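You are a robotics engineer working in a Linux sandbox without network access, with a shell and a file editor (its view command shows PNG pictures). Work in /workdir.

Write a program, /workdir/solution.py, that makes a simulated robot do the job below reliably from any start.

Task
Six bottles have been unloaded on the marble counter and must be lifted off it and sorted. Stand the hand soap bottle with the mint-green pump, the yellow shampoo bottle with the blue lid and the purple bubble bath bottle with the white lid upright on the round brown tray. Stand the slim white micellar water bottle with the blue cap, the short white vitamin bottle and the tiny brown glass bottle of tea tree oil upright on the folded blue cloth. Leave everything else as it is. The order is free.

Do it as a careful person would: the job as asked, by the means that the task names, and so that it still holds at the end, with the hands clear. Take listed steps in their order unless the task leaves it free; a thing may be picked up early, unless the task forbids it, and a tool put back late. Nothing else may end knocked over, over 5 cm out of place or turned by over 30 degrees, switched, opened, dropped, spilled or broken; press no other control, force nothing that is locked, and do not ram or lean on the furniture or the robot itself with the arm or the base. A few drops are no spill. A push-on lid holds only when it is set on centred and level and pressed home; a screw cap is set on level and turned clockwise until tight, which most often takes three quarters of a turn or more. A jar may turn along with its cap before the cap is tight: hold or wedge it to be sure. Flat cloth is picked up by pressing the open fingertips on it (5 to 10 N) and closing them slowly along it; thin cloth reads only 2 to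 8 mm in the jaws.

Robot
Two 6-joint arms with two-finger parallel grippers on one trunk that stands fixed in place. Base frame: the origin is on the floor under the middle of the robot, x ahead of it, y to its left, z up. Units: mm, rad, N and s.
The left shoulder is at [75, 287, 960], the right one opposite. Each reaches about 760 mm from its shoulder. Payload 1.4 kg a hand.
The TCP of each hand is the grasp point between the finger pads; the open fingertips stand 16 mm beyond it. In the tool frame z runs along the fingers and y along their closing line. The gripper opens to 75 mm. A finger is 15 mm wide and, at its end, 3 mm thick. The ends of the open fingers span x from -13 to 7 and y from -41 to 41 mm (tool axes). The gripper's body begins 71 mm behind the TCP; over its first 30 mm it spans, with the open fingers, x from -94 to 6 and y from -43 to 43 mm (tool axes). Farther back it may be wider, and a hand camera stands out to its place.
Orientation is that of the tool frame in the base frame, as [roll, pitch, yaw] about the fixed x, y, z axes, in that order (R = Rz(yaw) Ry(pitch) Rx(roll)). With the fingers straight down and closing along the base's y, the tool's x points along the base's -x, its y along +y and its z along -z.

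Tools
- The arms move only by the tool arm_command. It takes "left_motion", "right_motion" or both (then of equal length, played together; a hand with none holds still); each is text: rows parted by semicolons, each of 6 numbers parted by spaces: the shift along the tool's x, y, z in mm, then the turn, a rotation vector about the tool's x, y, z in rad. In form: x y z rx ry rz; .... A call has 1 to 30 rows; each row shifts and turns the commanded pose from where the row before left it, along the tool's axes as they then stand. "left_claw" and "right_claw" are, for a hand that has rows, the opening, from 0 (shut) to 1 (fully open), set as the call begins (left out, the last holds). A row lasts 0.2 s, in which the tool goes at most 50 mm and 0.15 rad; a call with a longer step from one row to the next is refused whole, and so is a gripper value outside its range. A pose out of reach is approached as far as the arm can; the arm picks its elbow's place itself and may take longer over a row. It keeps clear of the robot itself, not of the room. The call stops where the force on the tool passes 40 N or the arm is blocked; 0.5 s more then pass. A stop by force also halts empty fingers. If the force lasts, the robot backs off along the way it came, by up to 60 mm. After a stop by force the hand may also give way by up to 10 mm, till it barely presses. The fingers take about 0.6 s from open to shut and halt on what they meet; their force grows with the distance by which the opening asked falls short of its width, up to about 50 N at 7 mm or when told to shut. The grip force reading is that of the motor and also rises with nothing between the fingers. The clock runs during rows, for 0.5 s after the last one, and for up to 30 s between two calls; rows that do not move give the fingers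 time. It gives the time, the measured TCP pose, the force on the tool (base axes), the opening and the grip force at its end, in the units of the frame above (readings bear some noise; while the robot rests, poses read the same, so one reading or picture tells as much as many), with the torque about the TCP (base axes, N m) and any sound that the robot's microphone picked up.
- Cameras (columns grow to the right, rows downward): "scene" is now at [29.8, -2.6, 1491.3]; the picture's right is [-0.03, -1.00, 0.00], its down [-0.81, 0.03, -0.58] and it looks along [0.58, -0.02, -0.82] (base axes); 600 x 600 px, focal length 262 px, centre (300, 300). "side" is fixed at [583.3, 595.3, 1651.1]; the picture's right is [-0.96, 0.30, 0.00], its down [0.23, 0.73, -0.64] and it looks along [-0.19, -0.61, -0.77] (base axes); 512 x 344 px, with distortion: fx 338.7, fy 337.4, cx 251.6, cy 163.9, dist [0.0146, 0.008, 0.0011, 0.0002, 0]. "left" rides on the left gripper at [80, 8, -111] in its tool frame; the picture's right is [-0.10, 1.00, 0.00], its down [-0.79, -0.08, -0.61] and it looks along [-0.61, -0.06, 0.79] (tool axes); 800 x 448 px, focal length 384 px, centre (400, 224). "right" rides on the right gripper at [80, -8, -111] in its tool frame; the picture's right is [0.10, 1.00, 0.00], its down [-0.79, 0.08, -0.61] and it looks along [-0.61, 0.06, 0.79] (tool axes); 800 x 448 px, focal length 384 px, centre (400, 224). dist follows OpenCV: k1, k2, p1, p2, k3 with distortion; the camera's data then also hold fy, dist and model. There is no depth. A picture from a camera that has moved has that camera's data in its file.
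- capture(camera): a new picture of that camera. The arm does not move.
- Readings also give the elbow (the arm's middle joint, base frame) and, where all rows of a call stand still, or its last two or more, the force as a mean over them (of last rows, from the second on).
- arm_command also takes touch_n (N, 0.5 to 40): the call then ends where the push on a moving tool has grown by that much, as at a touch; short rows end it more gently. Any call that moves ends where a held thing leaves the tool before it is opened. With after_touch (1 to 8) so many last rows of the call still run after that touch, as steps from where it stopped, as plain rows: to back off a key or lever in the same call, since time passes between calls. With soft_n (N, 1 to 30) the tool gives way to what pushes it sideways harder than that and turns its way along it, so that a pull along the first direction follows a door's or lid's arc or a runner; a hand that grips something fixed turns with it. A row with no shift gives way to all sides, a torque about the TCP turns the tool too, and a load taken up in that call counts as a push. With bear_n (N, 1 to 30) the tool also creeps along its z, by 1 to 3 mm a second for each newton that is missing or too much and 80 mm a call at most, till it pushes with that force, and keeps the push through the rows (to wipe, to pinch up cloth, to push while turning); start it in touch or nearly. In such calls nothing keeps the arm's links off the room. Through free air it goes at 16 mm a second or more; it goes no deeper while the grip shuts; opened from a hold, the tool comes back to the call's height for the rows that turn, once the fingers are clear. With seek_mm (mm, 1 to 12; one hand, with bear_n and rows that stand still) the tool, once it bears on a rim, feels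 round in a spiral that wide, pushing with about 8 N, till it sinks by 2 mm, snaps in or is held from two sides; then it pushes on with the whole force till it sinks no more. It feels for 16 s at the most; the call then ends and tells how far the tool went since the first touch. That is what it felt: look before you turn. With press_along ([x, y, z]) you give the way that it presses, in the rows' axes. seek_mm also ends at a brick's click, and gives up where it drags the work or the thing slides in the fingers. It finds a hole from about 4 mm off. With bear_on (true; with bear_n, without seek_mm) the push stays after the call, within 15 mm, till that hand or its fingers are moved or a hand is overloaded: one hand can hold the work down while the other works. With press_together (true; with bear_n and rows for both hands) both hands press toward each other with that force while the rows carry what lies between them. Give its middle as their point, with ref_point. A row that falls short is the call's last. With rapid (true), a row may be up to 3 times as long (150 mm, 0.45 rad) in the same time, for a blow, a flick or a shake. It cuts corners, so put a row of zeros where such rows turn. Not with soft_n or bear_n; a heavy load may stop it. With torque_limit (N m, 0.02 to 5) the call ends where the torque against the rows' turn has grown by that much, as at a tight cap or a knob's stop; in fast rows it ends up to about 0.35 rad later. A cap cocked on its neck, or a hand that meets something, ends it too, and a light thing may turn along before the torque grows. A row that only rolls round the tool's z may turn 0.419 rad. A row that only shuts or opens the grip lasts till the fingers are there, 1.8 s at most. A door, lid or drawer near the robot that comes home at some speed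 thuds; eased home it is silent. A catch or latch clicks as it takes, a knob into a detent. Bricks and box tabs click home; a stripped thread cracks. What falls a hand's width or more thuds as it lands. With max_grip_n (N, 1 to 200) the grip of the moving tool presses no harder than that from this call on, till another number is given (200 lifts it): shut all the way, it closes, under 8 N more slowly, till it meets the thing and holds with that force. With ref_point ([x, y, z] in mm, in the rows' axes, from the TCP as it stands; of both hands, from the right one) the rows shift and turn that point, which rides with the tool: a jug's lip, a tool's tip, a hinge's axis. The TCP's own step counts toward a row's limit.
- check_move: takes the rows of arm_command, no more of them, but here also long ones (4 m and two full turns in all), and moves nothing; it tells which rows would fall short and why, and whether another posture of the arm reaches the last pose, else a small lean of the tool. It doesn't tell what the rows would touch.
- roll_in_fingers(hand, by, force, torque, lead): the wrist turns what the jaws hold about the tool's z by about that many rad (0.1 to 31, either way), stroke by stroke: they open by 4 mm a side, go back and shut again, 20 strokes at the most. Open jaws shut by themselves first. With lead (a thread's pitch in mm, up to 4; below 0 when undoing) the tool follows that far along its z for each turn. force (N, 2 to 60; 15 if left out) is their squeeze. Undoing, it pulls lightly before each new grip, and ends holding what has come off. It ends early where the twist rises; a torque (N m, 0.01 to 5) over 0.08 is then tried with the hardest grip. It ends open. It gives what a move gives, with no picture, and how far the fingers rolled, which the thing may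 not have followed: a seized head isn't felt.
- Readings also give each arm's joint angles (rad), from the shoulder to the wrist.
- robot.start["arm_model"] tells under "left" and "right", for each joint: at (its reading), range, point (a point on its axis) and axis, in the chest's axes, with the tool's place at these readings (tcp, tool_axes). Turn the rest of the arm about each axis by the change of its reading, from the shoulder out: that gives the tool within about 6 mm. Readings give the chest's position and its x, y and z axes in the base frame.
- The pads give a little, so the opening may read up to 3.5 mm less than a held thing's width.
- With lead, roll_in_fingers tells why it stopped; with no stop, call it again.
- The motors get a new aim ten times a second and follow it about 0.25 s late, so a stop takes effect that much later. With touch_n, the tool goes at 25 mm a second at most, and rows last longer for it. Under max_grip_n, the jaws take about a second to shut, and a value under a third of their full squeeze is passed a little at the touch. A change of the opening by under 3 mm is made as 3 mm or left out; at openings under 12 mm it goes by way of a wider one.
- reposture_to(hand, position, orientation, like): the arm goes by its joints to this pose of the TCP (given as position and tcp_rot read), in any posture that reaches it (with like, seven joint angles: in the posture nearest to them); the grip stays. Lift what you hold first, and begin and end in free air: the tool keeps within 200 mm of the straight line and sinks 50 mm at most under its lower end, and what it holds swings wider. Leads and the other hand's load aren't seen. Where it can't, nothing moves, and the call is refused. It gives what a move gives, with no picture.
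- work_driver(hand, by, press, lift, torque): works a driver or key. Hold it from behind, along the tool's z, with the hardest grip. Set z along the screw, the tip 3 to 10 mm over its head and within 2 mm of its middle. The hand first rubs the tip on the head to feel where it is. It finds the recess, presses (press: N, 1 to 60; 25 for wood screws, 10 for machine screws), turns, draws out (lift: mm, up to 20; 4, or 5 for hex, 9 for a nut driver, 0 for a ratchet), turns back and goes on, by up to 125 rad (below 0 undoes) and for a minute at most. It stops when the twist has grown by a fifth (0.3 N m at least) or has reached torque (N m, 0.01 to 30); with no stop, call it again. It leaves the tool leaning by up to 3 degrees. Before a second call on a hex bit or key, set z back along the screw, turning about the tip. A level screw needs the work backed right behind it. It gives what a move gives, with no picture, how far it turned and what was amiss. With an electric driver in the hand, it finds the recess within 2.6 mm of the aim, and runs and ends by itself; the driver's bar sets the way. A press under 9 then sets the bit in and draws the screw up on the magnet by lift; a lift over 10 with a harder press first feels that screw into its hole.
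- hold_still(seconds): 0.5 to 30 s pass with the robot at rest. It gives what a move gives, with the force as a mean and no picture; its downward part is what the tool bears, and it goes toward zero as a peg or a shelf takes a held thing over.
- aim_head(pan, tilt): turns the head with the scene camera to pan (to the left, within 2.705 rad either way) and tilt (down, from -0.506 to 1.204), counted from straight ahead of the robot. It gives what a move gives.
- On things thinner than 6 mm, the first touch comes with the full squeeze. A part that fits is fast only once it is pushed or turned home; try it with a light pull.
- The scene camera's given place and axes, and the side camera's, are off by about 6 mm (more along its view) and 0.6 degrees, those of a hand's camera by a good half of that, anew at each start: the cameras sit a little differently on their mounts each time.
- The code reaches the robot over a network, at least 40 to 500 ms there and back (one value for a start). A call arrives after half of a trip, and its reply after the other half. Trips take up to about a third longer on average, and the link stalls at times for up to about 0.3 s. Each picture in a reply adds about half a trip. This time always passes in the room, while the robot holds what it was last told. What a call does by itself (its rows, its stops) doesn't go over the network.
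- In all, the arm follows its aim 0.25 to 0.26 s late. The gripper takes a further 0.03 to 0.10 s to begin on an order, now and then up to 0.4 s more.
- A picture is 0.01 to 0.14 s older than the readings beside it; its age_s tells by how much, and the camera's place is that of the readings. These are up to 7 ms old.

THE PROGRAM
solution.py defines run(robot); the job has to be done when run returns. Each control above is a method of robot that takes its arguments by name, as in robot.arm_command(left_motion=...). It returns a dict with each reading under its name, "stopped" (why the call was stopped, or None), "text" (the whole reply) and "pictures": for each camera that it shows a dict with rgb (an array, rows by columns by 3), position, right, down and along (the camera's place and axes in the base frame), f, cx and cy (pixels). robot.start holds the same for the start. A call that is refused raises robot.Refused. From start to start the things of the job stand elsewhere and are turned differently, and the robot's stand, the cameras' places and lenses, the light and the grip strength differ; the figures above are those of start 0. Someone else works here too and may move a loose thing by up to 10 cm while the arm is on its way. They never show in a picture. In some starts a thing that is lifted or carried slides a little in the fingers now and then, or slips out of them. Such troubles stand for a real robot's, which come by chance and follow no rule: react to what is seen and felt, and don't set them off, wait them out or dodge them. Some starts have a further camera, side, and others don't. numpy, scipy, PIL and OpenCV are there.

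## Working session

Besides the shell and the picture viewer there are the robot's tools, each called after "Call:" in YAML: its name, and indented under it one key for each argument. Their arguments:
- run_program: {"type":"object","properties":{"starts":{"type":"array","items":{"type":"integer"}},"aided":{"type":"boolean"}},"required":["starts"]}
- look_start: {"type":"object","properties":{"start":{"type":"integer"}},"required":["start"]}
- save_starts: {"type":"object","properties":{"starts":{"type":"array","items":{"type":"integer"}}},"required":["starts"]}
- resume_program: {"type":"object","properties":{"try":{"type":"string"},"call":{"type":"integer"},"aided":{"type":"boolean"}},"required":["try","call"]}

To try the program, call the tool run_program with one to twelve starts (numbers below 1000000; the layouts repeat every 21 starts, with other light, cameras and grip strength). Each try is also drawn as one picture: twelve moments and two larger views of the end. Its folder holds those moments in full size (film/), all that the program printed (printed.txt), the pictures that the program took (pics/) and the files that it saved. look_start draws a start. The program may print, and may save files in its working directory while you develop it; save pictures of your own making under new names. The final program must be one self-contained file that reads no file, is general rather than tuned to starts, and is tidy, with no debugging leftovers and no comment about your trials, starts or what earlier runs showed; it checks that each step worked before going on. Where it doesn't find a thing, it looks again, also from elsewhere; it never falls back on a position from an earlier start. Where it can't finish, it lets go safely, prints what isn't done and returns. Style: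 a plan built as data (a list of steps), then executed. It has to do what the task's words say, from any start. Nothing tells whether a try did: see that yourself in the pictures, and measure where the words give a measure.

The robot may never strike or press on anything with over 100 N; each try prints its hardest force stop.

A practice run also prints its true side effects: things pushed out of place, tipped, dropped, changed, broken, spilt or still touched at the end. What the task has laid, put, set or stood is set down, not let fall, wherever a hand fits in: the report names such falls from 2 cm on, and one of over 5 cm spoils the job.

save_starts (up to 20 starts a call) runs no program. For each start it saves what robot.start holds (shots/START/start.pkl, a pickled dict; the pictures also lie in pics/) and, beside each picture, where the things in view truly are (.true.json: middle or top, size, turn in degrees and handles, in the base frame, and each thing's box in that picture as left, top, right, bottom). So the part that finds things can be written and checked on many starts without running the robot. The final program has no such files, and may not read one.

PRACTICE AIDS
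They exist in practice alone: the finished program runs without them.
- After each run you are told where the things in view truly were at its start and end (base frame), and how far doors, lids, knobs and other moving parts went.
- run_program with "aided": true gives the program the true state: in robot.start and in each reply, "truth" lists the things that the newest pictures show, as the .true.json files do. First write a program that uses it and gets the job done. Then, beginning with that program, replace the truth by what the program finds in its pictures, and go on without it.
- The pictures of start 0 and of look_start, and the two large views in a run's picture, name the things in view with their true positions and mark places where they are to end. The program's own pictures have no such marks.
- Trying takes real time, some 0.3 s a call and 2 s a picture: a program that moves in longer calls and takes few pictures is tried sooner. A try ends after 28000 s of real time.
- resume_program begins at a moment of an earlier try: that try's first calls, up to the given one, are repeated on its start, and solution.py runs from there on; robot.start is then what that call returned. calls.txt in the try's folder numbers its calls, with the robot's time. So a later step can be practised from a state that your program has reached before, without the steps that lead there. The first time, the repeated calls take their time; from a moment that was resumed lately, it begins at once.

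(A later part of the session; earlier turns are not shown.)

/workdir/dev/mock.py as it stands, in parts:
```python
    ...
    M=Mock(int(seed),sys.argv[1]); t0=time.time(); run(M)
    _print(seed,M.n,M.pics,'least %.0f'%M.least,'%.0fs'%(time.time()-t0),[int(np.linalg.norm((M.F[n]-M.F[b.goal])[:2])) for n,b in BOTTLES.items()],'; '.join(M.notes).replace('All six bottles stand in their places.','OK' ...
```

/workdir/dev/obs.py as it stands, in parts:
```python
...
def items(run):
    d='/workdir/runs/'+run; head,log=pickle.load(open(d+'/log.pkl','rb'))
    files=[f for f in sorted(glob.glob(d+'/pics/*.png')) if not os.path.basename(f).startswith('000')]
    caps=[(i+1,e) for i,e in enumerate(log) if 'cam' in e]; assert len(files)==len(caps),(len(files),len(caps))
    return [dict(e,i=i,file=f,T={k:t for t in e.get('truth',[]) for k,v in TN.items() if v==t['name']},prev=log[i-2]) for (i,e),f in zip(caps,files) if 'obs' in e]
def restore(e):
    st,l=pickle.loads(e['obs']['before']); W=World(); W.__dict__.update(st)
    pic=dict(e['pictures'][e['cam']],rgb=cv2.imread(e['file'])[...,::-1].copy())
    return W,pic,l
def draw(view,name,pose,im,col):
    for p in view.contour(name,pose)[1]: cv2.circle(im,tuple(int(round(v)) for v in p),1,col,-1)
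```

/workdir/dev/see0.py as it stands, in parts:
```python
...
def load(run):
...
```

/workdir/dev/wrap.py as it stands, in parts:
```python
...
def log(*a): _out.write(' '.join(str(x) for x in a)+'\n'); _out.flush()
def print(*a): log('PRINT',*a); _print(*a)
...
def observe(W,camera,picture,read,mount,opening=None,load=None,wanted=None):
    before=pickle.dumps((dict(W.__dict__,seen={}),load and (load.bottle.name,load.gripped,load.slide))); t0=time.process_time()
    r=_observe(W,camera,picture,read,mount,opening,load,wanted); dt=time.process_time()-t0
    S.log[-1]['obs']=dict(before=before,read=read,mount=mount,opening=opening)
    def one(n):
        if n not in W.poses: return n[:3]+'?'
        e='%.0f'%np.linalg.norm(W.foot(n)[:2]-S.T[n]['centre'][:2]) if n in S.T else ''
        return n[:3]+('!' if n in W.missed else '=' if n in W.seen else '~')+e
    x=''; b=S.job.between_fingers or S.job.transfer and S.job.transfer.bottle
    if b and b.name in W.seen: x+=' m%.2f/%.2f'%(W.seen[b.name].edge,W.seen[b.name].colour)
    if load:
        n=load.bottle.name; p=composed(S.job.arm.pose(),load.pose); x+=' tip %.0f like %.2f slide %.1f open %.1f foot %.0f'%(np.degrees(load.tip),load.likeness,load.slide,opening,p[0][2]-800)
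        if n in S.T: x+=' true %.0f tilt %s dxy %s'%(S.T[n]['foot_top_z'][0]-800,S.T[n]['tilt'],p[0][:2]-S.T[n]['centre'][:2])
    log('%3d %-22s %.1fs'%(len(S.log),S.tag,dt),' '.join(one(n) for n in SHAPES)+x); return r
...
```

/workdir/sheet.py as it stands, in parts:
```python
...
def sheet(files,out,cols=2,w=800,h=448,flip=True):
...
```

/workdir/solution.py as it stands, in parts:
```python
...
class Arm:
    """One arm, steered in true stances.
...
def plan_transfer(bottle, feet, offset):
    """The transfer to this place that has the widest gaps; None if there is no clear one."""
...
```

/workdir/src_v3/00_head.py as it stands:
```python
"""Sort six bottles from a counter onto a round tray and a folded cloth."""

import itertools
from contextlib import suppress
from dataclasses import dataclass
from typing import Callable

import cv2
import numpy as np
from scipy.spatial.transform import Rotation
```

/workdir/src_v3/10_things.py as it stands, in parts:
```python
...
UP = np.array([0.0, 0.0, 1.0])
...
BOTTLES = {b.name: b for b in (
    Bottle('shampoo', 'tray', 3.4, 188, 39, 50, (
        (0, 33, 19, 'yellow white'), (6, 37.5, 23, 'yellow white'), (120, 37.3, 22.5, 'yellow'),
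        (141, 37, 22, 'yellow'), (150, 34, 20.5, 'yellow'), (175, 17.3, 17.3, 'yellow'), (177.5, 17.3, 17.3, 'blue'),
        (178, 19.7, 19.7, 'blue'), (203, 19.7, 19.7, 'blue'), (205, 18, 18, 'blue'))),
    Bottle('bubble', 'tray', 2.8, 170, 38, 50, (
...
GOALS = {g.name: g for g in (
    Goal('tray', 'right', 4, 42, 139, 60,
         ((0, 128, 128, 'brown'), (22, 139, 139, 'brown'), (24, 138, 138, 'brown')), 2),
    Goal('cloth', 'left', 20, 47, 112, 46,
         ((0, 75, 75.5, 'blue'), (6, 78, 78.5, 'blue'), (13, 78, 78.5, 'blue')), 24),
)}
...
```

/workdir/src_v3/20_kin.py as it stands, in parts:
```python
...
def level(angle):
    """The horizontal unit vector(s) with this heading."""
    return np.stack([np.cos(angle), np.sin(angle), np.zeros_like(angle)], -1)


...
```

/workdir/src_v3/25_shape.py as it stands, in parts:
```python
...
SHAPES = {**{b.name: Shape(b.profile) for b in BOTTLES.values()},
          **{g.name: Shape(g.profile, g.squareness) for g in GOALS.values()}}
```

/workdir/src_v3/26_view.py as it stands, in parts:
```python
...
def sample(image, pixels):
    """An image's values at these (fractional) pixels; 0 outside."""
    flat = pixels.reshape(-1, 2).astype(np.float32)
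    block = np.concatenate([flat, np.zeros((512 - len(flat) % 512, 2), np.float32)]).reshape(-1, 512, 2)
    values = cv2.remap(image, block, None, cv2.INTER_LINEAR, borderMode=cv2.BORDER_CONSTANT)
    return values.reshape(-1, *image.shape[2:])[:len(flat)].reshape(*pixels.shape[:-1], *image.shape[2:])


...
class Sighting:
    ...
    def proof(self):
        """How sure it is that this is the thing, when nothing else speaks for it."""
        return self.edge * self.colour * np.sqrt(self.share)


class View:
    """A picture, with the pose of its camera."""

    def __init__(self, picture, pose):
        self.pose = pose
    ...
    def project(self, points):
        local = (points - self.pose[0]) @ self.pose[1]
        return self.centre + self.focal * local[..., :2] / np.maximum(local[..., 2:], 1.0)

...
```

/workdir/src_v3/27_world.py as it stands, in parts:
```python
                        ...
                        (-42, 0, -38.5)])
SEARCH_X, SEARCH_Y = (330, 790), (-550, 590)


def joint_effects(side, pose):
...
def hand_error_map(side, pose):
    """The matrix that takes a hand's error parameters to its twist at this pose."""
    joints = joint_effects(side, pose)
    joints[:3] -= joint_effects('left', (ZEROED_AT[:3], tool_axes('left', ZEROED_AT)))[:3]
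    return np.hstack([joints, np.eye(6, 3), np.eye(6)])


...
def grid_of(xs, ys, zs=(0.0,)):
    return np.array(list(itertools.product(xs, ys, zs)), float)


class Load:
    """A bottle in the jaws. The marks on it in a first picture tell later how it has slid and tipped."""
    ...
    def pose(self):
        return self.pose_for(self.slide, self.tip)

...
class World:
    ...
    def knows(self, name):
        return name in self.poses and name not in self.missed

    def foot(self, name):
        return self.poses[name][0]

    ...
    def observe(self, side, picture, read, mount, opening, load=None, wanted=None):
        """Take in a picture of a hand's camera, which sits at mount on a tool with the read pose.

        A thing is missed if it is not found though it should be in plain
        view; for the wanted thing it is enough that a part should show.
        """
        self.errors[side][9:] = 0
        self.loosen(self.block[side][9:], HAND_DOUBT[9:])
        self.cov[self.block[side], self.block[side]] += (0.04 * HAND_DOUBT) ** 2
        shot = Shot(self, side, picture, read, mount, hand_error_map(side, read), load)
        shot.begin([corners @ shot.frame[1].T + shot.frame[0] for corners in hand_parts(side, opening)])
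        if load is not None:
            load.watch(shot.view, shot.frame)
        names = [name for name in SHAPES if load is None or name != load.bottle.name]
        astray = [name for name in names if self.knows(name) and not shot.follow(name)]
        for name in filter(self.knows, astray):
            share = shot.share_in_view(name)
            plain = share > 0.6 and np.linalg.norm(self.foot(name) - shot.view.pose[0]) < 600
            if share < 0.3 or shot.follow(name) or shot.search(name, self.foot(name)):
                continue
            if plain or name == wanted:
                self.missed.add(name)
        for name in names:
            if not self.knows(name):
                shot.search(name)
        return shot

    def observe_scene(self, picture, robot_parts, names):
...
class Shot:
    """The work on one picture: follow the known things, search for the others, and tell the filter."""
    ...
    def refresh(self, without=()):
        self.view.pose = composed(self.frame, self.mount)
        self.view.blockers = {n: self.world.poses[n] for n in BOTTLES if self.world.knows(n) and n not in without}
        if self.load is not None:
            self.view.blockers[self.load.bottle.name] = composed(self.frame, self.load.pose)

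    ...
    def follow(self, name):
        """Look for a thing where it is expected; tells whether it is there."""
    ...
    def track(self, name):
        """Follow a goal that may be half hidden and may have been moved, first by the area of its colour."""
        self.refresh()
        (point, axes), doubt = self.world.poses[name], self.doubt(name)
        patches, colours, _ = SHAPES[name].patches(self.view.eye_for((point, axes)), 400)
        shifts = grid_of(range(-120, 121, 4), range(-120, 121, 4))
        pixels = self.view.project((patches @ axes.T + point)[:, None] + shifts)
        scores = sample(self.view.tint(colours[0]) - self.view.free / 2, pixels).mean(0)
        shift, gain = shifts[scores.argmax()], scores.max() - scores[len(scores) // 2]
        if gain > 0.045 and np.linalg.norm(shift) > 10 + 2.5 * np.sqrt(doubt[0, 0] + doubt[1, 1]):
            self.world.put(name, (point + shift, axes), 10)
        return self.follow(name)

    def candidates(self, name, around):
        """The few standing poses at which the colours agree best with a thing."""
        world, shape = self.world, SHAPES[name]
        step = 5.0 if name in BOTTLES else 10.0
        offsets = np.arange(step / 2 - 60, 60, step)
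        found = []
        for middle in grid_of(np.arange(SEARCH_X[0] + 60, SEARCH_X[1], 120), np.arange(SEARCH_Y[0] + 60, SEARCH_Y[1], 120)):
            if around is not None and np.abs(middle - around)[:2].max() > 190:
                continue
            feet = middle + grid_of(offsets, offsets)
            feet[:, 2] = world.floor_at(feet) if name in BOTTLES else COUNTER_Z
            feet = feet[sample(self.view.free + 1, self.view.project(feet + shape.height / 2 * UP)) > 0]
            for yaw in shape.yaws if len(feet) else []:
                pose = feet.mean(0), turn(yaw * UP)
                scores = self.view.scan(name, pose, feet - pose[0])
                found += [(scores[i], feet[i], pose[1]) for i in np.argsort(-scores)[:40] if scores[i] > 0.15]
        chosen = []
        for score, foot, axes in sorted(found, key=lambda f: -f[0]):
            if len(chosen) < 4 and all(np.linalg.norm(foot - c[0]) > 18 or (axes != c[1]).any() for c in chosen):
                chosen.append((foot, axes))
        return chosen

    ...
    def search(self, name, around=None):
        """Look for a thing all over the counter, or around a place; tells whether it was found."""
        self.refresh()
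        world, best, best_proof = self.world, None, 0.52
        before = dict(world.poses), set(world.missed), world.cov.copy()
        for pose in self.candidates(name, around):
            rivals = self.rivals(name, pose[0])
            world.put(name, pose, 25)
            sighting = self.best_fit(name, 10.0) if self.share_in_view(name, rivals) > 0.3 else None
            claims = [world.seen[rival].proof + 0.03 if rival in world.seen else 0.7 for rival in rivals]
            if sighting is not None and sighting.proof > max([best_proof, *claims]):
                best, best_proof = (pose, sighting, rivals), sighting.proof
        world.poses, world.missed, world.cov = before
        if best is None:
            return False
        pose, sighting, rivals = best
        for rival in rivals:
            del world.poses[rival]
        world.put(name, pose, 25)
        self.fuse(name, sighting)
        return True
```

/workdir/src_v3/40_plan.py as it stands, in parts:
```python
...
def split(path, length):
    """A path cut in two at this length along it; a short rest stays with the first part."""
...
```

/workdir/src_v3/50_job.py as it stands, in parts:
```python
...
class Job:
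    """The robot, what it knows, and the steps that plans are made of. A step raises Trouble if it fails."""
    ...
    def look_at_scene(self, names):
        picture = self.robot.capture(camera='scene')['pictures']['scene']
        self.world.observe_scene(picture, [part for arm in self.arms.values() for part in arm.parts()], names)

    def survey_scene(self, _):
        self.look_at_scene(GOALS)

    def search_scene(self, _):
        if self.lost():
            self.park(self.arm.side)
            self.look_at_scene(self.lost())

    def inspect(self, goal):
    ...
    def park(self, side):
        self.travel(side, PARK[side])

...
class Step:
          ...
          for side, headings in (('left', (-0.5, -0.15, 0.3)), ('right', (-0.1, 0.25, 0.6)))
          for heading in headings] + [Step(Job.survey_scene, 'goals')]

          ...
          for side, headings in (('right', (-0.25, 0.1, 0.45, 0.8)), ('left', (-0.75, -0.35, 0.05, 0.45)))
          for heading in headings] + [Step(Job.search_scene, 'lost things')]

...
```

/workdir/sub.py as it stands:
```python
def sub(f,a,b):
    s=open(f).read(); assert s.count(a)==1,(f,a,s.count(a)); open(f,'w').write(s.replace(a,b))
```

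View /workdir/runs/013_start47/film.png

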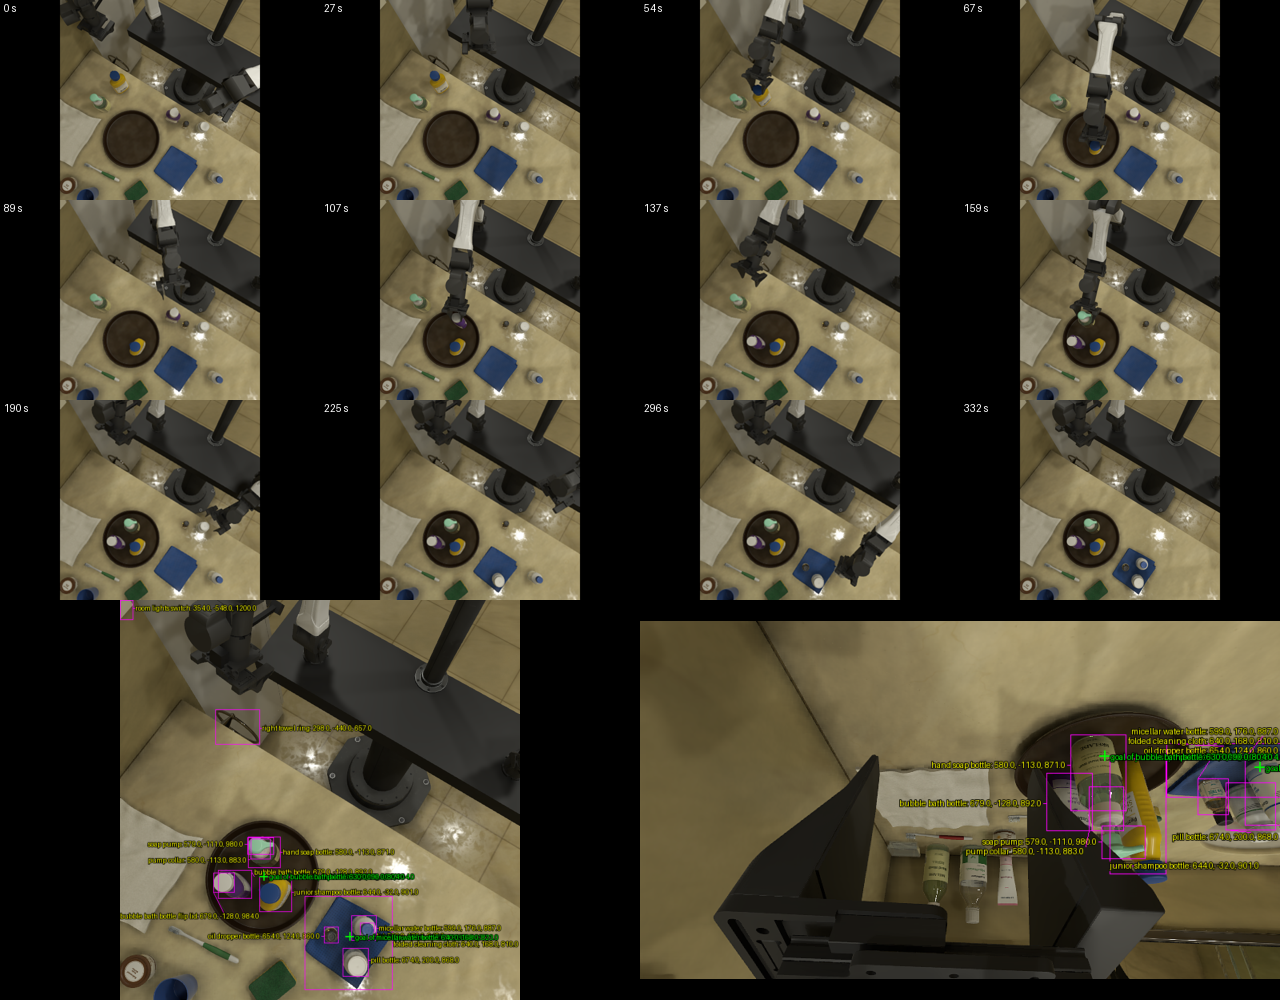

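```bash
cd /workdir && export OMP_NUM_THREADS=1 OPENBLAS_NUM_THREADS=1 && cat > dev/fuzz.py <<'E'
"""mark things lost in stored looks; count finds, false finds, crashes"""
exec(open('/workdir/dev/obs.py').read())
import collections,traceback,warnings
warnings.simplefilter('error')
rng=np.random.default_rng(int(sys.argv[1])); C=collections.Counter(); t0=time.time()
for run in sys.argv[2:]:
  for e in items(run):
    if time.time()-t0>520: break
    if 'survey' in e['tag']: continue
    W,pic,l=restore(e); o=e['obs']; load=l and Load(BOTTLES[l[0]],l[1])
    if load: load.slide=l[2]
    names=[n for n in W.poses if W.knows(n)]; lost=list(rng.choice(names,2,replace=False)); true={n:W.foot(n).copy() for n in names}
    W.missed|=set(lost)
    try: W.observe(e['cam'],pic,o['read'],o['mount'],o['opening'],load)
    except Exception: print(run,e['i'],lost,traceback.format_exc()[-300:]); C['crash']+=1; continue
    for n in names:
        err=np.linalg.norm((W.foot(n)-true[n])[:2]) if W.knows(n) else -1
        if n in lost: C['unfound' if err<0 else 'found' if err<30 else 'FALSE']+=1
        elif err<0 or err>30: C['harm']+=1
        if err>30 or err<0 and n not in lost: print(run,e['i'],e['tag'],'lost',*lost,'|',n,'%.0f'%err,'%.2f %.2f %.2f'%(W.seen[n].edge,W.seen[n].colour,W.seen[n].share) if n in W.seen else '',flush=True)
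print(dict(C))
E
(python3 dev/fuzz.py 1 013_start{39,40,41,42,43} > /tmp/a.txt & python3 dev/fuzz.py 2 013_start{44,45,46,47,48} > /tmp/b.txt; wait); cat /tmp/a.txt /tmp/b.txt | cut -c1-200
```

```text
013_start39 126 [np.str_('oil'), np.str_('vitamin')] ^^^^^^^^^^^^^^^^^^^^^^^^^^^^^^^^^^^^^^^
  File "<string>", line 674, in observe
  File "<string>", line 831, in search
  File "<string>", line 812, in candidates
  File "<string>", line 434, in scan
  File "<string>", line 317, in stencil
IndexError: index -1 is out of bounds for axis 0 with size 0

013_start39 129 [np.str_('tray'), np.str_('shampoo')] ^^^^^^^^^^^^^^^^^^^^^^^^^^^^^^^^^^^^^^^
  File "<string>", line 674, in observe
  File "<string>", line 831, in search
  File "<string>", line 812, in candidates
  File "<string>", line 434, in scan
  File "<string>", line 317, in stencil
IndexError: index -1 is out of bounds for axis 0 with size 0

013_start39 195 withdraw (vitamin) lost bubble soap | shampoo -1 
013_start39 243 approach (micellar) lost vitamin cloth | vitamin 36 0.81 0.94 0.63
013_start40 25 grip (shampoo) lost shampoo vitamin | soap -1 
013_start40 132 [np.str_('bubble'), np.str_('cloth')] ^^^^^^^^^^^^^^^^^^^^^^^^^^^^^^^^^^^^^^^
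  File "<string>", line 674, in observe
  File "<string>", line 831, in search
  File "<string>", line 812, in candidates
  File "<string>", line 434, in scan
  File "<string>", line 317, in stencil
IndexError: index -1 is out of bounds for axis 0 with size 0

013_start40 139 [np.str_('shampoo'), np.str_('tray')] ^^^^^^^^^^^^^^^^^^^^^^^^^^^^^^^^^^^^^^^
  File "<string>", line 674, in observe
  File "<string>", line 831, in search
  File "<string>", line 812, in candidates
  File "<string>", line 434, in scan
  File "<string>", line 317, in stencil
IndexError: index -1 is out of bounds for axis 0 with size 0

013_start40 143 [np.str_('cloth'), np.str_('shampoo')] ^^^^^^^^^^^^^^^^^^^^^^^^^^^^^^^^^^^^^^^
  File "<string>", line 674, in observe
  File "<string>", line 831, in search
  File "<string>", line 812, in candidates
  File "<string>", line 434, in scan
  File "<string>", line 317, in stencil
IndexError: index -1 is out of bounds for axis 0 with size 0

013_start40 157 withdraw (soap) lost oil soap | oil 514 0.87 0.79 1.00
013_start41 116 [np.str_('soap'), np.str_('tray')] ^^^^^^^^^^^^^^^^^^^^^^^^^^^^^^^^^^^^^^^
  File "<string>", line 674, in observe
  File "<string>", line 831, in search
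  File "<string>", line 812, in candidates
  File "<string>", line 434, in scan
  File "<string>", line 317, in stencil
IndexError: index -1 is out of bounds for axis 0 with size 0

013_start41 221 [np.str_('micellar'), np.str_('bubble')] ^^^^^^^^^^^^^^^^^^^^^^^^^^^^^^^^^^^^^^^
  File "<string>", line 674, in observe
  File "<string>", line 831, in search
  File "<string>", line 812, in candidates
  File "<string>", line 434, in scan
  File "<string>", line 317, in stencil
IndexError: index -1 is out of bounds for axis 0 with size 0

013_start41 262 carry (micellar) lost shampoo vitamin | vitamin 34 0.78 0.94 0.59
013_start41 266 carry (micellar) lost oil shampoo | bubble -1 
013_start41 277 withdraw (micellar) lost bubble micellar | vitamin -1 
013_start42 116 grip (soap) lost shampoo vitamin | shampoo 38 0.89 0.84 0.75
013_start42 134 [np.str_('oil'), np.str_('shampoo')] ^^^^^^^^^^^^^^^^^^^^^^^^^^^^^^^^^^^^^^^
  File "<string>", line 674, in observe
  File "<string>", line 831, in search
  File "<string>", line 812, in candidates
  File "<string>", line 434, in scan
  File "<string>", line 317, in stencil
IndexError: index -1 is out of bounds for axis 0 with size 0

013_start42 197 approach (oil) lost shampoo oil | shampoo 38 0.92 0.80 0.74
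013_start42 240 size up (micellar) lost oil bubble | oil 36 0.96 0.92 1.00
013_start43 18 size up (bubble) lost bubble shampoo | soap -1 
013_start43 70 grip (shampoo) lost shampoo cloth | soap -1 
013_start43 110 size up (soap) lost bubble vitamin | vitamin 504 0.82 0.93 0.57
013_start43 110 size up (soap) lost bubble vitamin | shampoo -1 0.98 0.81 0.40
013_start43 129 [np.str_('vitamin'), np.str_('bubble')] ^^^^^^^^^^^^^^^^^^^^^^^^^^^^^^^^^^^^^^^
  File "<string>", line 674, in observe
  File "<string>", line 831, in search
  File "<string>", line 812, in candidates
  File "<string>", line 434, in scan
  File "<string>", line 317, in stencil
IndexError: index -1 is out of bounds for axis 0 with size 0

013_start43 132 [np.str_('vitamin'), np.str_('bubble')] ^^^^^^^^^^^^^^^^^^^^^^^^^^^^^^^^^^^^^^^
  File "<string>", line 674, in observe
  File "<string>", line 831, in search
  File "<string>", line 812, in candidates
  File "<string>", line 434, in scan
  File "<string>", line 317, in stencil
IndexError: index -1 is out of bounds for axis 0 with size 0

013_start43 135 [np.str_('bubble'), np.str_('cloth')] ^^^^^^^^^^^^^^^^^^^^^^^^^^^^^^^^^^^^^^^
  File "<string>", line 674, in observe
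  File "<string>", line 831, in search
  File "<string>", line 812, in candidates
  File "<string>", line 434, in scan
  File "<string>", line 317, in stencil
IndexError: index -1 is out of bounds for axis 0 with size 0

013_start43 247 approach (vitamin) lost shampoo soap | soap 68 0.74 0.89 0.64
013_start43 277 [np.str_('soap'), np.str_('oil')] ^^^^^^^^^^^^^^^^^^^^^^^^^^^^^^^^^^^^^^^
  File "<string>", line 674, in observe
  File "<string>", line 831, in search
  File "<string>", line 812, in candidates
  File "<string>", line 434, in scan
  File "<string>", line 317, in stencil
IndexError: index -1 is out of bounds for axis 0 with size 0

{'found': 210, 'unfound': 454, 'crash': 12, 'harm': 7, 'FALSE': 8}
013_start44 72 approach (bubble) lost soap shampoo | shampoo 38 0.96 0.84 0.89
013_start44 201 approach (micellar) lost soap bubble | bubble 50 0.67 0.81 1.00
013_start45 149 [np.str_('soap'), np.str_('shampoo')] ^^^^^^^^^^^^^^^^^^^^^^^^^^^^^^^^^^^^^^^
  File "<string>", line 674, in observe
  File "<string>", line 831, in search
  File "<string>", line 812, in candidates
  File "<string>", line 434, in scan
  File "<string>", line 317, in stencil
IndexError: index -1 is out of bounds for axis 0 with size 0

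013_start45 152 [np.str_('micellar'), np.str_('tray')] ^^^^^^^^^^^^^^^^^^^^^^^^^^^^^^^^^^^^^^^
  File "<string>", line 674, in observe
  File "<string>", line 831, in search
  File "<string>", line 812, in candidates
  File "<string>", line 434, in scan
  File "<string>", line 317, in stencil
IndexError: index -1 is out of bounds for axis 0 with size 0

013_start45 193 approach (vitamin) lost soap oil | soap 41 0.84 0.91 0.86
013_start45 200 grip (vitamin) lost soap bubble | bubble 86 0.98 0.80 0.54
013_start45 206 [np.str_('shampoo'), np.str_('tray')] ^^^^^^^^^^^^^^^^^^^^^^^^^^^^^^^^^^^^^^^
  File "<string>", line 674, in observe
  File "<string>", line 831, in search
  File "<string>", line 812, in candidates
  File "<string>", line 434, in scan
  File "<string>", line 317, in stencil
IndexError: index -1 is out of bounds for axis 0 with size 0

013_start45 230 approach (oil) lost oil shampoo | shampoo 37 0.94 0.82 0.74
013_start45 320 withdraw (micellar) lost cloth micellar | vitamin -1 
013_start45 326 inspect (cloth) lost vitamin micellar | vitamin 40 0.80 0.95 0.70
013_start46 71 grip (shampoo) lost tray bubble | bubble 46 0.89 0.89 0.50
013_start46 124 [np.str_('micellar'), np.str_('shampoo')] ^^^^^^^^^^^^^^^^^^^^^^^^^^^^^^^^^^^^^^^
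  File "<string>", line 674, in observe
  File "<string>", line 831, in search
  File "<string>", line 812, in candidates
  File "<string>", line 434, in scan
  File "<string>", line 317, in stencil
IndexError: index -1 is out of bounds for axis 0 with size 0

013_start46 130 [np.str_('shampoo'), np.str_('tray')] ^^^^^^^^^^^^^^^^^^^^^^^^^^^^^^^^^^^^^^^
  File "<string>", line 674, in observe
  File "<string>", line 831, in search
  File "<string>", line 812, in candidates
  File "<string>", line 434, in scan
  File "<string>", line 317, in stencil
IndexError: index -1 is out of bounds for axis 0 with size 0

013_start46 152 withdraw (soap) lost oil shampoo | oil 504 0.80 0.75 1.00
013_start46 161 approach (micellar) lost tray vitamin | oil -1 
013_start46 200 approach (oil) lost bubble shampoo | shampoo 86 0.95 0.80 0.73
013_start46 204 approach (oil) lost oil vitamin | micellar -1 
013_start46 222 [np.str_('soap'), np.str_('shampoo')] ^^^^^^^^^^^^^^^^^^^^^^^^^^^^^^^^^^^^^^^
  File "<string>", line 674, in observe
  File "<string>", line 831, in search
  File "<string>", line 812, in candidates
  File "<string>", line 434, in scan
  File "<string>", line 317, in stencil
IndexError: index -1 is out of bounds for axis 0 with size 0

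013_start46 286 inspect (cloth) lost bubble oil | oil 31 0.97 0.93 0.76
013_start47 129 [np.str_('oil'), np.str_('bubble')] ^^^^^^^^^^^^^^^^^^^^^^^^^^^^^^^^^^^^^^^
  File "<string>", line 674, in observe
  File "<string>", line 831, in search
  File "<string>", line 812, in candidates
  File "<string>", line 434, in scan
  File "<string>", line 317, in stencil
IndexError: index -1 is out of bounds for axis 0 with size 0

013_start47 133 [np.str_('bubble'), np.str_('shampoo')] ^^^^^^^^^^^^^^^^^^^^^^^^^^^^^^^^^^^^^^^
  File "<string>", line 674, in observe
  File "<string>", line 831, in search
  File "<string>", line 812, in candidates
  File "<string>", line 434, in scan
  File "<string>", line 317, in stencil
IndexError: index -1 is out of bounds for axis 0 with size 0

013_start47 136 [np.str_('shampoo'), np.str_('tray')] ^^^^^^^^^^^^^^^^^^^^^^^^^^^^^^^^^^^^^^^
  File "<string>", line 674, in observe
  File "<string>", line 831, in search
  File "<string>", line 812, in candidates
  File "<string>", line 434, in scan
  File "<string>", line 317, in stencil
IndexError: index -1 is out of bounds for axis 0 with size 0

013_start47 154 withdraw (soap) lost bubble oil | oil 495 0.86 0.78 1.00
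013_start47 159 approach (vitamin) lost bubble micellar | bubble 53 0.98 0.86 0.67
013_start47 239 size up (micellar) lost tray oil | oil 34 0.96 0.91 1.00
013_start47 241 approach (micellar) lost shampoo micellar | shampoo 43 0.79 0.84 0.62
013_start48 64 approach (shampoo) lost bubble shampoo | soap -1 
013_start48 68 approach (shampoo) lost shampoo tray | soap -1 
013_start48 244 approach (vitamin) lost oil tray | oil 51 0.95 0.87 1.00
{'found': 182, 'unfound': 503, 'FALSE': 15, 'crash': 9, 'harm': 5}Exception ignored in: <_io.FileIO name='/workdir/runs/013_start44/log.pkl' mode='rb' closefd=True>
Traceback (most recent call last):
  File "<string>", line 8, in items
ResourceWarning: unclosed file <_io.BufferedReader name='/workdir/runs/013_start44/log.pkl'>
Exception ignored in: <_io.FileIO name='/workdir/runs/013_start39/log.pkl' mode='rb' closefd=True>
Traceback (most recent call last):
  File "<string>", line 8, in items
ResourceWarning: unclosed file <_io.BufferedReader name='/workdir/runs/013_start39/log.pkl'>
Exception ignored in: <_io.FileIO name='/workdir/runs/013_start45/log.pkl' mode='rb' closefd=True>
Traceback (most recent call last):
  File "<string>", line 8, in items
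ResourceWarning: unclosed file <_io.BufferedReader name='/workdir/runs/013_start45/log.pkl'>
Exception ignored in: <_io.FileIO name='/workdir/runs/013_start40/log.pkl' mode='rb' closefd=True>
Traceback (most recent call last):
  File "<string>", line 8, in items
ResourceWarning: unclosed file <_io.BufferedReader name='/workdir/runs/013_start40/log.pkl'>
Exception ignored in: <_io.FileIO name='/workdir/runs/013_start46/log.pkl' mode='rb' closefd=True>
Traceback (most recent call last):
  File "<string>", line 8, in items
ResourceWarning: unclosed file <_io.BufferedReader name='/workdir/runs/013_start46/log.pkl'>
Exception ignored in: <_io.FileIO name='/workdir/runs/013_start41/log.pkl' mode='rb' closefd=True>
Traceback (most recent call last):
  File "<string>", line 8, in items
ResourceWarning: unclosed file <_io.BufferedReader name='/workdir/runs/013_start41/log.pkl'>
Exception ignored in: <_io.FileIO name='/workdir/runs/013_start47/log.pkl' mode='rb' closefd=True>
Traceback (most recent call last):
  File "<string>", line 8, in items
ResourceWarning: unclosed file <_io.BufferedReader name='/workdir/runs/013_start47/log.pkl'>
Exception ignored in: <_io.FileIO name='/workdir/runs/013_start42/log.pkl' mode='rb' closefd=True>
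Traceback (most recent call last):
  File "<string>", line 8, in items
ResourceWarning: unclosed file <_io.BufferedReader name='/workdir/runs/013_start42/log.pkl'>
Exception ignored in: <_io.FileIO name='/workdir/runs/013_start48/log.pkl' mode='rb' closefd=True>
Traceback (most recent call last):
  File "<string>", line 8, in items
ResourceWarning: unclosed file <_io.BufferedReader name='/workdir/runs/013_start48/log.pkl'>
Exception ignored in: <_io.FileIO name='/workdir/runs/013_start43/log.pkl' mode='rb' closefd=True>
Traceback (most recent call last):
  File "<string>", line 8, in items
ResourceWarning: unclosed file <_io.BufferedReader name='/workdir/runs/013_start43/log.pkl'>
```

```bash
cd /workdir && export OMP_NUM_THREADS=1 OPENBLAS_NUM_THREADS=1 && cat > dev/h4.py <<'E'
exec(open('/workdir/dev/obs.py').read())
ims=[]
for run,i,lost in (a.split(':') for a in sys.argv[1:]):
  for e in items(run):
    if e['i']==int(i):
        W,pic,l=restore(e); o=e['obs']; im=cv2.imread(e['file']); lost=lost.split(','); W.missed|=set(lost)
        shot=W.observe(e['cam'],pic,o['read'],o['mount'],o['opening'],None); shot.refresh()
        for n in lost:
            if n in W.seen: draw(shot.view,n,W.poses[n],im,(0,0,255)); print(i,n,W.foot(n),W.seen[n].proof)
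        ims.append(im)
sheet(ims,'/workdir/v/a.png')
E
python3 dev/h4.py 013_start40:157:oil,soap 013_start43:110:bubble,vitamin
```

```text
157 oil [829.8 378.7 800.1] 0.6866892883708412
157 soap [ 570.2 -159.4  802.9] 0.7177121860872203
110 bubble [ 649.3 -127.9  803.9] 0.8058482017297418
110 vitamin [ 697.8 -220.3  804. ] 0.5757764153259748
```

View /workdir/v/a.png

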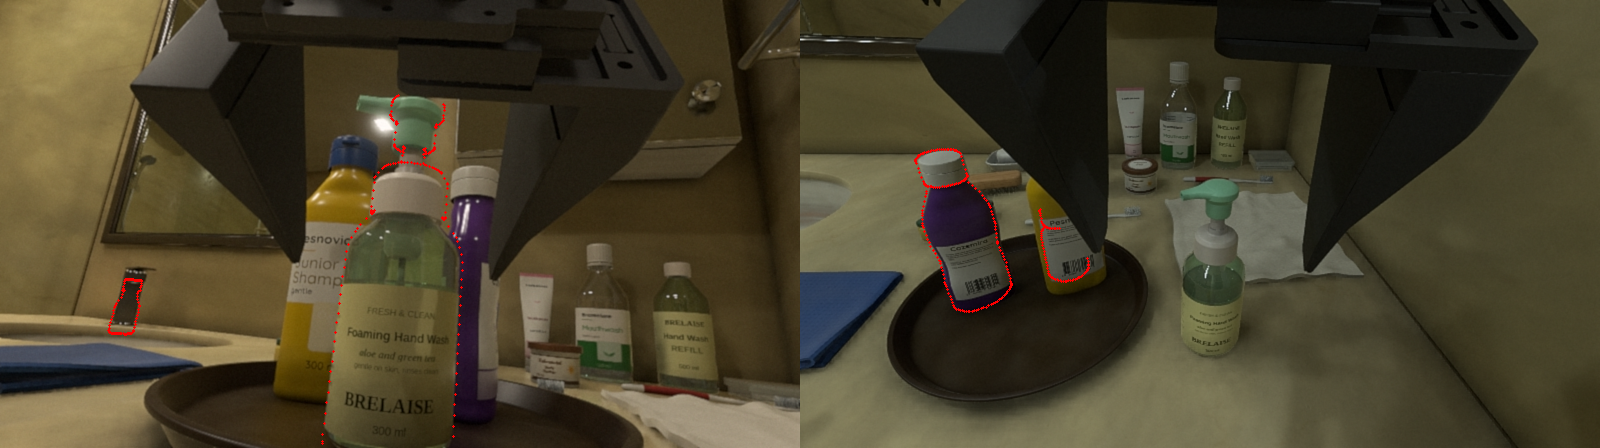

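```bash
cd /workdir && export OMP_NUM_THREADS=1 OPENBLAS_NUM_THREADS=1 && python3 - <<'E'
from sub import sub
W='src/27_world.py'
sub(W,'''        for name in names:
            if not self.knows(name):
                shot.search(name)
        return shot
''','''        for name in names:
            if not self.knows(name) and shot.view.pose[0][2] > SEARCH_FROM_Z:
                shot.search(name)
        return shot
''')
sub(W,'''SEARCH_X, SEARCH_Y = (330, 790), (-550, 590)
''','''SEARCH_X, SEARCH_Y = (330, 790), (-550, 590)
SEARCH_FROM_Z = 1090.0      # a lower camera sees the counter too flatly to search all over it
''')
sub(W,'''            feet = feet[sample(self.view.free + 1, self.view.project(feet + shape.height / 2 * UP)) > 0]
''','''            waists = feet + shape.height / 2 * UP
            in_picture = sample(self.view.free + 1, self.view.project(waists)) > 0
            feet = feet[in_picture & (np.linalg.norm(waists - self.view.pose[0], axis=1) > 0.9 * shape.height)]
''')
sub(W,'''[world.seen[rival].proof + 0.03 if rival in world.seen else 0.7 for rival in rivals]''','''[world.seen[rival].claim if rival in world.seen else 0.7 for rival in rivals]''')
sub('src/26_view.py','''        return self.edge * self.colour * np.sqrt(self.share)
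''','''        return self.edge * self.colour * np.sqrt(self.share)

    @property
    def claim(self):
        """The proof that another thing needs to take this one's place."""
        return self.edge * self.colour + 0.03
''')
sub('dev/fuzz.py',"warnings.simplefilter('error')","warnings.simplefilter('error',RuntimeWarning)")
sub('dev/fuzz.py',"    W.missed|=set(lost)\n","""    W.missed|=set(lost[:1]); lost=[str(x) for x in lost]
    W.poses[lost[1]]=(true[lost[1]]+rng.uniform(30,100)*level(rng.uniform(0,6.3)),W.poses[lost[1]][1])
""")
sub('dev/fuzz.py',"        if n in lost: C","        if n==lost[1] and n not in W.seen: continue\n        if n in lost: C")
sub('dev/fuzz.py',"if err>30 or err<0 and n not in lost:","if err>(60 if n in lost else 30) or err<0 and n not in lost and 0:")
sub('dev/fuzz.py',"traceback.format_exc()[-300:]","traceback.format_exc()[-130:]")
E
(python3 dev/fuzz.py 1 013_start{39,40,41,42,43} > /tmp/a.txt & python3 dev/fuzz.py 2 013_start{44,45,46,47,48} > /tmp/b.txt; wait); cat /tmp/a.txt /tmp/b.txt | cut -c1-200
```

```text
013_start39 201 approach (oil) lost oil soap | soap 79 0.79 0.71 1.00
013_start39 206 grip (oil) lost vitamin bubble | bubble 64 0.78 0.46 0.37
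013_start39 275 withdraw (micellar) lost micellar soap | vitamin 73 0.67 0.86 1.00
013_start40 164 approach (oil) lost cloth shampoo | shampoo 95 0.91 0.76 0.81
013_start41 170 grip (vitamin) lost soap shampoo | shampoo 73 0.73 0.64 0.56
013_start42 262 carry (micellar) lost cloth oil | oil 71 0.90 0.50 0.26
013_start43 243 approach (vitamin) lost micellar soap | soap 96 0.78 0.60 0.55
{'found': 117, 'unfound': 325, 'FALSE': 16, 'harm': 5}
013_start44 159 approach (oil) lost bubble soap | soap 82 0.87 0.69 0.59
013_start44 209 grip (micellar) lost shampoo oil | oil 81 0.75 0.80 0.99
013_start46 109 size up (soap) lost soap bubble | bubble 69 0.65 0.71 0.92
013_start48 257 lift (vitamin) lost cloth oil | oil 66 0.75 0.54 0.37
{'found': 117, 'unfound': 335, 'FALSE': 11, 'harm': 8}
```

```bash
cd /workdir; cat src/*.py > /tmp/clean.py; python3 -m pyflakes /tmp/clean.py 2>&1 | head; awk 'length>120{print FILENAME": "FNR": "length}' src/*.py; python3 - <<'E'
import ast,re,collections
s=open('/tmp/clean.py').read(); t=ast.parse(s)
defs=[n.name for n in ast.walk(t) if isinstance(n,(ast.FunctionDef,ast.ClassDef))]+[x.id for n in t.body if isinstance(n,ast.Assign) for g in n.targets for x in ast.walk(g) if isinstance(x,ast.Name)]
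defs+=[n.attr for n in ast.walk(t) if isinstance(n,ast.Attribute) and isinstance(n.ctx,ast.Store)]
for d in sorted(set(defs)):
    c=len(re.findall(r'\b%s\b'%d,s))
    if c<=1 and not d.startswith('__'): print('unused',d)
loads={n.attr for n in ast.walk(t) if isinstance(n,ast.Attribute) and isinstance(n.ctx,ast.Load)}
print('stored only',{n.attr for n in ast.walk(t) if isinstance(n,ast.Attribute) and isinstance(n.ctx,ast.Store)}-loads)
print(len(s.split('\n')))
E
grep -n "likeness\|return shot" src/*.py; sed -n '/def observe(/,/def update/p' src/27_world.py
```

```text
python3.13: No module named pyflakes
src/27_world.py: 310: 124
unused run
stored only set()
1635
src/27_world.py:65:        self.likeness = 1.0
src/27_world.py:100:        self.likeness, slide, tip = max(found)
src/27_world.py:101:        if self.likeness > 0.3:
src/27_world.py:181:        return shot
src/27_world.py:190:        return shot
    def observe(self, side, picture, read, mount, opening, load=None, wanted=None):
        """Take in a picture of a hand's camera, which sits at mount on a tool with the read pose.

        A thing is missed if it is not found though it should be in plain
        view; for the wanted thing it is enough that a part should show.
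        """
        self.errors[side][9:] = 0
        self.loosen(self.block[side][9:], HAND_DOUBT[9:])
        self.cov[self.block[side], self.block[side]] += (0.04 * HAND_DOUBT) ** 2
        shot = Shot(self, side, picture, read, mount, hand_error_map(side, read), load)
        shot.begin([corners @ shot.frame[1].T + shot.frame[0] for corners in hand_parts(side, opening)])
        if load is not None:
            load.watch(shot.view, shot.frame)
        names = [name for name in SHAPES if load is None or name != load.bottle.name]
        astray = [name for name in names if self.knows(name) and not shot.follow(name)]
        for name in filter(self.knows, astray):
            share = shot.share_in_view(name)
            plain = share > 0.6 and np.linalg.norm(self.foot(name) - shot.view.pose[0]) < 600
            if share < 0.3 or shot.follow(name) or shot.search(name, self.foot(name)):
                continue
            if plain or name == wanted:
                self.missed.add(name)
        for name in names:
            if not self.knows(name) and shot.view.pose[0][2] > SEARCH_FROM_Z:
                shot.search(name)
        return shot

    def observe_scene(self, picture, robot_parts, names):
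        """Look for these goals or lost things in a picture of the scene camera."""
        shot = Shot(self, 'scene', picture, camera_pose(picture), (np.zeros(3), np.eye(3)), np.eye(6))
        shot.begin(robot_parts)
        for name in names:
            look_for = shot.track if self.knows(name) else shot.search
            look_for(name)
        return shot

    def update(self, rows, firmness, pull):
```

```bash
cd /workdir && export OMP_NUM_THREADS=1 OPENBLAS_NUM_THREADS=1 && python3 - <<'E'
from sub import sub
W='src/27_world.py'
sub(W,"        self.likeness = 1.0\n","")
sub(W,"self.likeness, slide, tip = max(found)\n        if self.likeness > 0.3:","likeness, slide, tip = max(found)\n        if likeness > 0.3:")
sub(W,"                shot.search(name)\n        return shot\n","                shot.search(name)\n")
sub(W,"""            look_for = shot.track if self.knows(name) else shot.search
            look_for(name)
        return shot
""","""            if self.knows(name):
                shot.track(name)
            else:
                shot.search(name)
""")
sub(W,"        return self.follow(name)\n\n    def candidates","        self.follow(name)\n\n    def candidates")
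sub(W,"""        found = []
        for middle in grid_of(np.arange(SEARCH_X[0] + 60, SEARCH_X[1], 120), np.arange(SEARCH_Y[0] + 60, SEARCH_Y[1], 120)):
""","""        found = []
        for middle in grid_of(*(range(low + 60, high, 120) for low, high in (SEARCH_X, SEARCH_Y))):
""")
J='src/50_job.py'
sub(J,'''    def survey_scene(self, _):
        self.look_at_scene(GOALS)

    def search_scene(self, _):
        if self.lost():
            self.park(self.arm.side)
            self.look_at_scene(self.lost())
''','''    def search_scene(self, names):
        if lost := [name for name in self.lost() if name in names]:
            self.park(self.arm.side)
            self.look_at_scene(lost)
''')
sub(J,"Step(Job.survey_scene, 'goals')","Step(Job.look_at_scene, tuple(GOALS))")
sub(J,"Step(Job.search_scene, 'lost things')","Step(Job.search_scene, tuple(SHAPES))")
sub('src/00_head.py','''"""Sort six bottles from a counter onto a round tray and a folded cloth."""
''','''"""Sort six bottles from a counter onto a round tray and a folded cloth.

The hand cameras find the bottles, the tray and the cloth by their colours and
outlines; the same fits show how far each hand is from its readings. A planner
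picks an order, grasps and routes that keep clear of everything, and the
resulting list of steps is executed. Each step checks its outcome. After a
failed one the hand is freed, whatever is lost is searched for, and the rest of
the job is planned anew.
"""
''')
D='dev/wrap.py'
sub(D,"' tip %.0f like %.2f slide %.1f open %.1f foot %.0f'%(np.degrees(load.tip),load.likeness,load.slide","' tip %.0f slide %.1f open %.1f foot %.0f'%(np.degrees(load.tip),load.slide")
for f in ('dev/h1.py','dev/h4.py'):
    s=open(f).read().replace("shot=W.observe(","W.observe(").replace("; shot.refresh()","; shot=Shot(W,e['cam'],pic,o['read'],o['mount'],hand_error_map(e['cam'],o['read']))"); open(f,'w').write(s)
sub('dev/mock.py',"'; '.join(M.notes).replace('All six bottles stand in their places.','OK')","'; '.join(n[:60] for n in M.notes if 'All six' in M.notes[-1] and n.startswith(('fall','All')) or 'All six' not in M.notes[-1])[-500:].replace('All six bottles stand in their places.','OK')")
E
(timeout 560 python3 dev/mock.py m $(seq 100 121) > /tmp/a.txt 2>&1 & timeout 560 python3 dev/mock.py sm $(seq 200 221) > /tmp/b.txt 2>&1; wait); cat /tmp/a.txt /tmp/b.txt | cut -c1-600
```

```text
100 185 78 least 17 4s [60, 59, 59, 45, 45, 46] OK
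101 180 77 least 15 4s [58, 61, 60, 45, 46, 45] OK
102 181 78 least 15 9s [57, 59, 62, 47, 43, 47] OK
103 182 79 least 17 4s [56, 58, 58, 48, 45, 45] OK
104 180 76 least 14 4s [60, 59, 63, 45, 44, 45] OK
105 178 76 least 21 5s [62, 59, 61, 43, 46, 44] OK
106 178 76 least 20 4s [60, 60, 61, 46, 44, 47] OK
107 178 76 least 19 5s [61, 60, 62, 45, 42, 47] OK
108 188 80 least 18 4s [60, 59, 61, 48, 44, 45] OK
109 179 77 least 22 6s [61, 64, 58, 49, 44, 47] OK
110 178 76 least 12 4s [58, 57, 60, 47, 41, 46] OK
111 179 77 least 21 4s [60, 62, 58, 45, 45, 47] OK
112 184 79 least 21 5s [60, 57, 60, 45, 47, 46] OK
113 185 82 least 14 6s [61, 60, 58, 46, 48, 46] OK
114 181 76 least 25 4s [60, 58, 59, 47, 46, 47] OK
115 183 77 least 11 5s [59, 61, 62, 49, 51, 44] OK
116 182 79 least 18 6s [60, 59, 61, 44, 46, 48] OK
117 180 77 least 22 5s [59, 61, 66, 45, 44, 44] OK
118 178 76 least 16 5s [61, 61, 58, 45, 47, 47] OK
119 206 89 least 19 8s [60, 63, 63, 44, 47, 43] OK
120 185 79 least 13 4s [62, 57, 60, 48, 44, 44] OK
121 185 78 least 13 4s [58, 62, 58, 47, 44, 45] OK
200 213 92 least 19 9s [60, 61, 53, 45, 46, 46] OK
201 228 108 least 19 17s [58, 58, 57, 44, 43, 46] OK
202 185 83 least 16 13s [56, 71, 59, 45, 47, 46] OK
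203 246 115 least 21 20s [59, 59, 58, 45, 44, 41] OK
204 295 122 least 14 15s [61, 63, 59, 45, 44, 49] OK
205 232 98 least 17 8s [61, 58, 60, 46, 45, 49] OK
206 211 92 least 8 13s [57, 57, 74, 46, 45, 44] OK
207 197 86 least 15 20s [63, 58, 60, 45, 45, 47] OK
208 255 110 least 18 15s [61, 63, 59, 48, 44, 45] OK
209 221 98 least 23 10s [61, 61, 60, 44, 47, 49] OK
210 200 91 least 23 7s [57, 61, 62, 48, 50, 40] OK
211 179 76 least 22 4s [61, 59, 59, 48, 47, 48] OK
212 182 86 least 20 12s [61, 58, 72, 45, 43, 44] OK
213 190 80 least 15 4s [59, 59, 56, 45, 46, 47] OK
214 239 106 least 20 25s [60, 60, 60, 47, 47, 45] OK
215 317 137 least 14 36s [59, 59, 61, 44, 49, 47] OK
216 197 86 least 21 6s [59, 61, 61, 44, 47, 46] OK
217 231 103 least 14 12s [51, 59, 68, 44, 43, 46] OK
218 312 140 least 6 29s [59, 60, 59, 44, 44, 46] OK
219 216 97 least 24 9s [59, 58, 61, 47, 45, 45] OK
220 264 122 least 11 24s [68, 60, 64, 46, 47, 48] OK
221 228 106 least 19 24s [61, 69, 66, 44, 46, 47] OK
```

```bash
cd /workdir && cat > dev/faults.py <<'E'


# ---- dev faults: wrong beliefs that stand in for moved things
_rng=np.random.default_rng(int(time.time())); _done=set(); _skip=[0]
def _shift(job,n,lo,hi):
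    W=job.world
    for _ in range(60):
        q=W.foot(n)+_rng.uniform(lo,hi)*level(_rng.uniform(0,6.3))
        if n in GOALS or q[0]>370 and all(np.linalg.norm((q-W.foot(m))[:2])>SHAPES[n].radius+SHAPES[m].radius+10 for m in W.poses if m!=n):
            log('PRINT fault shift',n,q-W.foot(n)); W.poses[n]=(q,W.poses[n][1]); return
_size=Job.size_up
def size_up(job,t):
    _size(job,t); k=len([x for x in _done if x[0]=='A'])
    if ('A',t.name) not in _done and _rng.random()<.6:
        _done.add(('A',t.name)); old=job.world.poses[t.name]; _shift(job,t.name,35,90); new=plan_transfer(t.bottle,job.feet(),t.offset)
        if new: job.transfer=new; _skip[0]=1
        else: job.world.poses[t.name]=old
Job.size_up=size_up
_look=Arm.look
def look(a,wanted=None):
    if _skip[0]: _skip[0]-=1; return
    _look(a,wanted)
Arm.look=look
_lift=Job.lift
def lift(job,b):
    _lift(job,b)
    if ('C',b.goal) not in _done: _done.add(('C',b.goal)); _shift(job,b.goal,35,70)
_down=Job.set_down
def set_down(job,b):
    if ('B',b.goal) not in _done and _rng.random()<.5:
        _done.add(('B',b.goal)); log('PRINT fault floor'); f=job.world.floor_at; job.world.floor_at=lambda p:f(p)-18
        try: _down(job,b)
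        finally: del job.world.floor_at
    else: _down(job,b)
HANDLING=(Job.approach,Job.grip,lift,Job.carry,set_down,Job.withdraw)
E
cat src/*.py dev/wrap.py dev/faults.py > solution.py; python3 -c "import ast;ast.parse(open('solution.py').read())"
```

```text
(no output)
```

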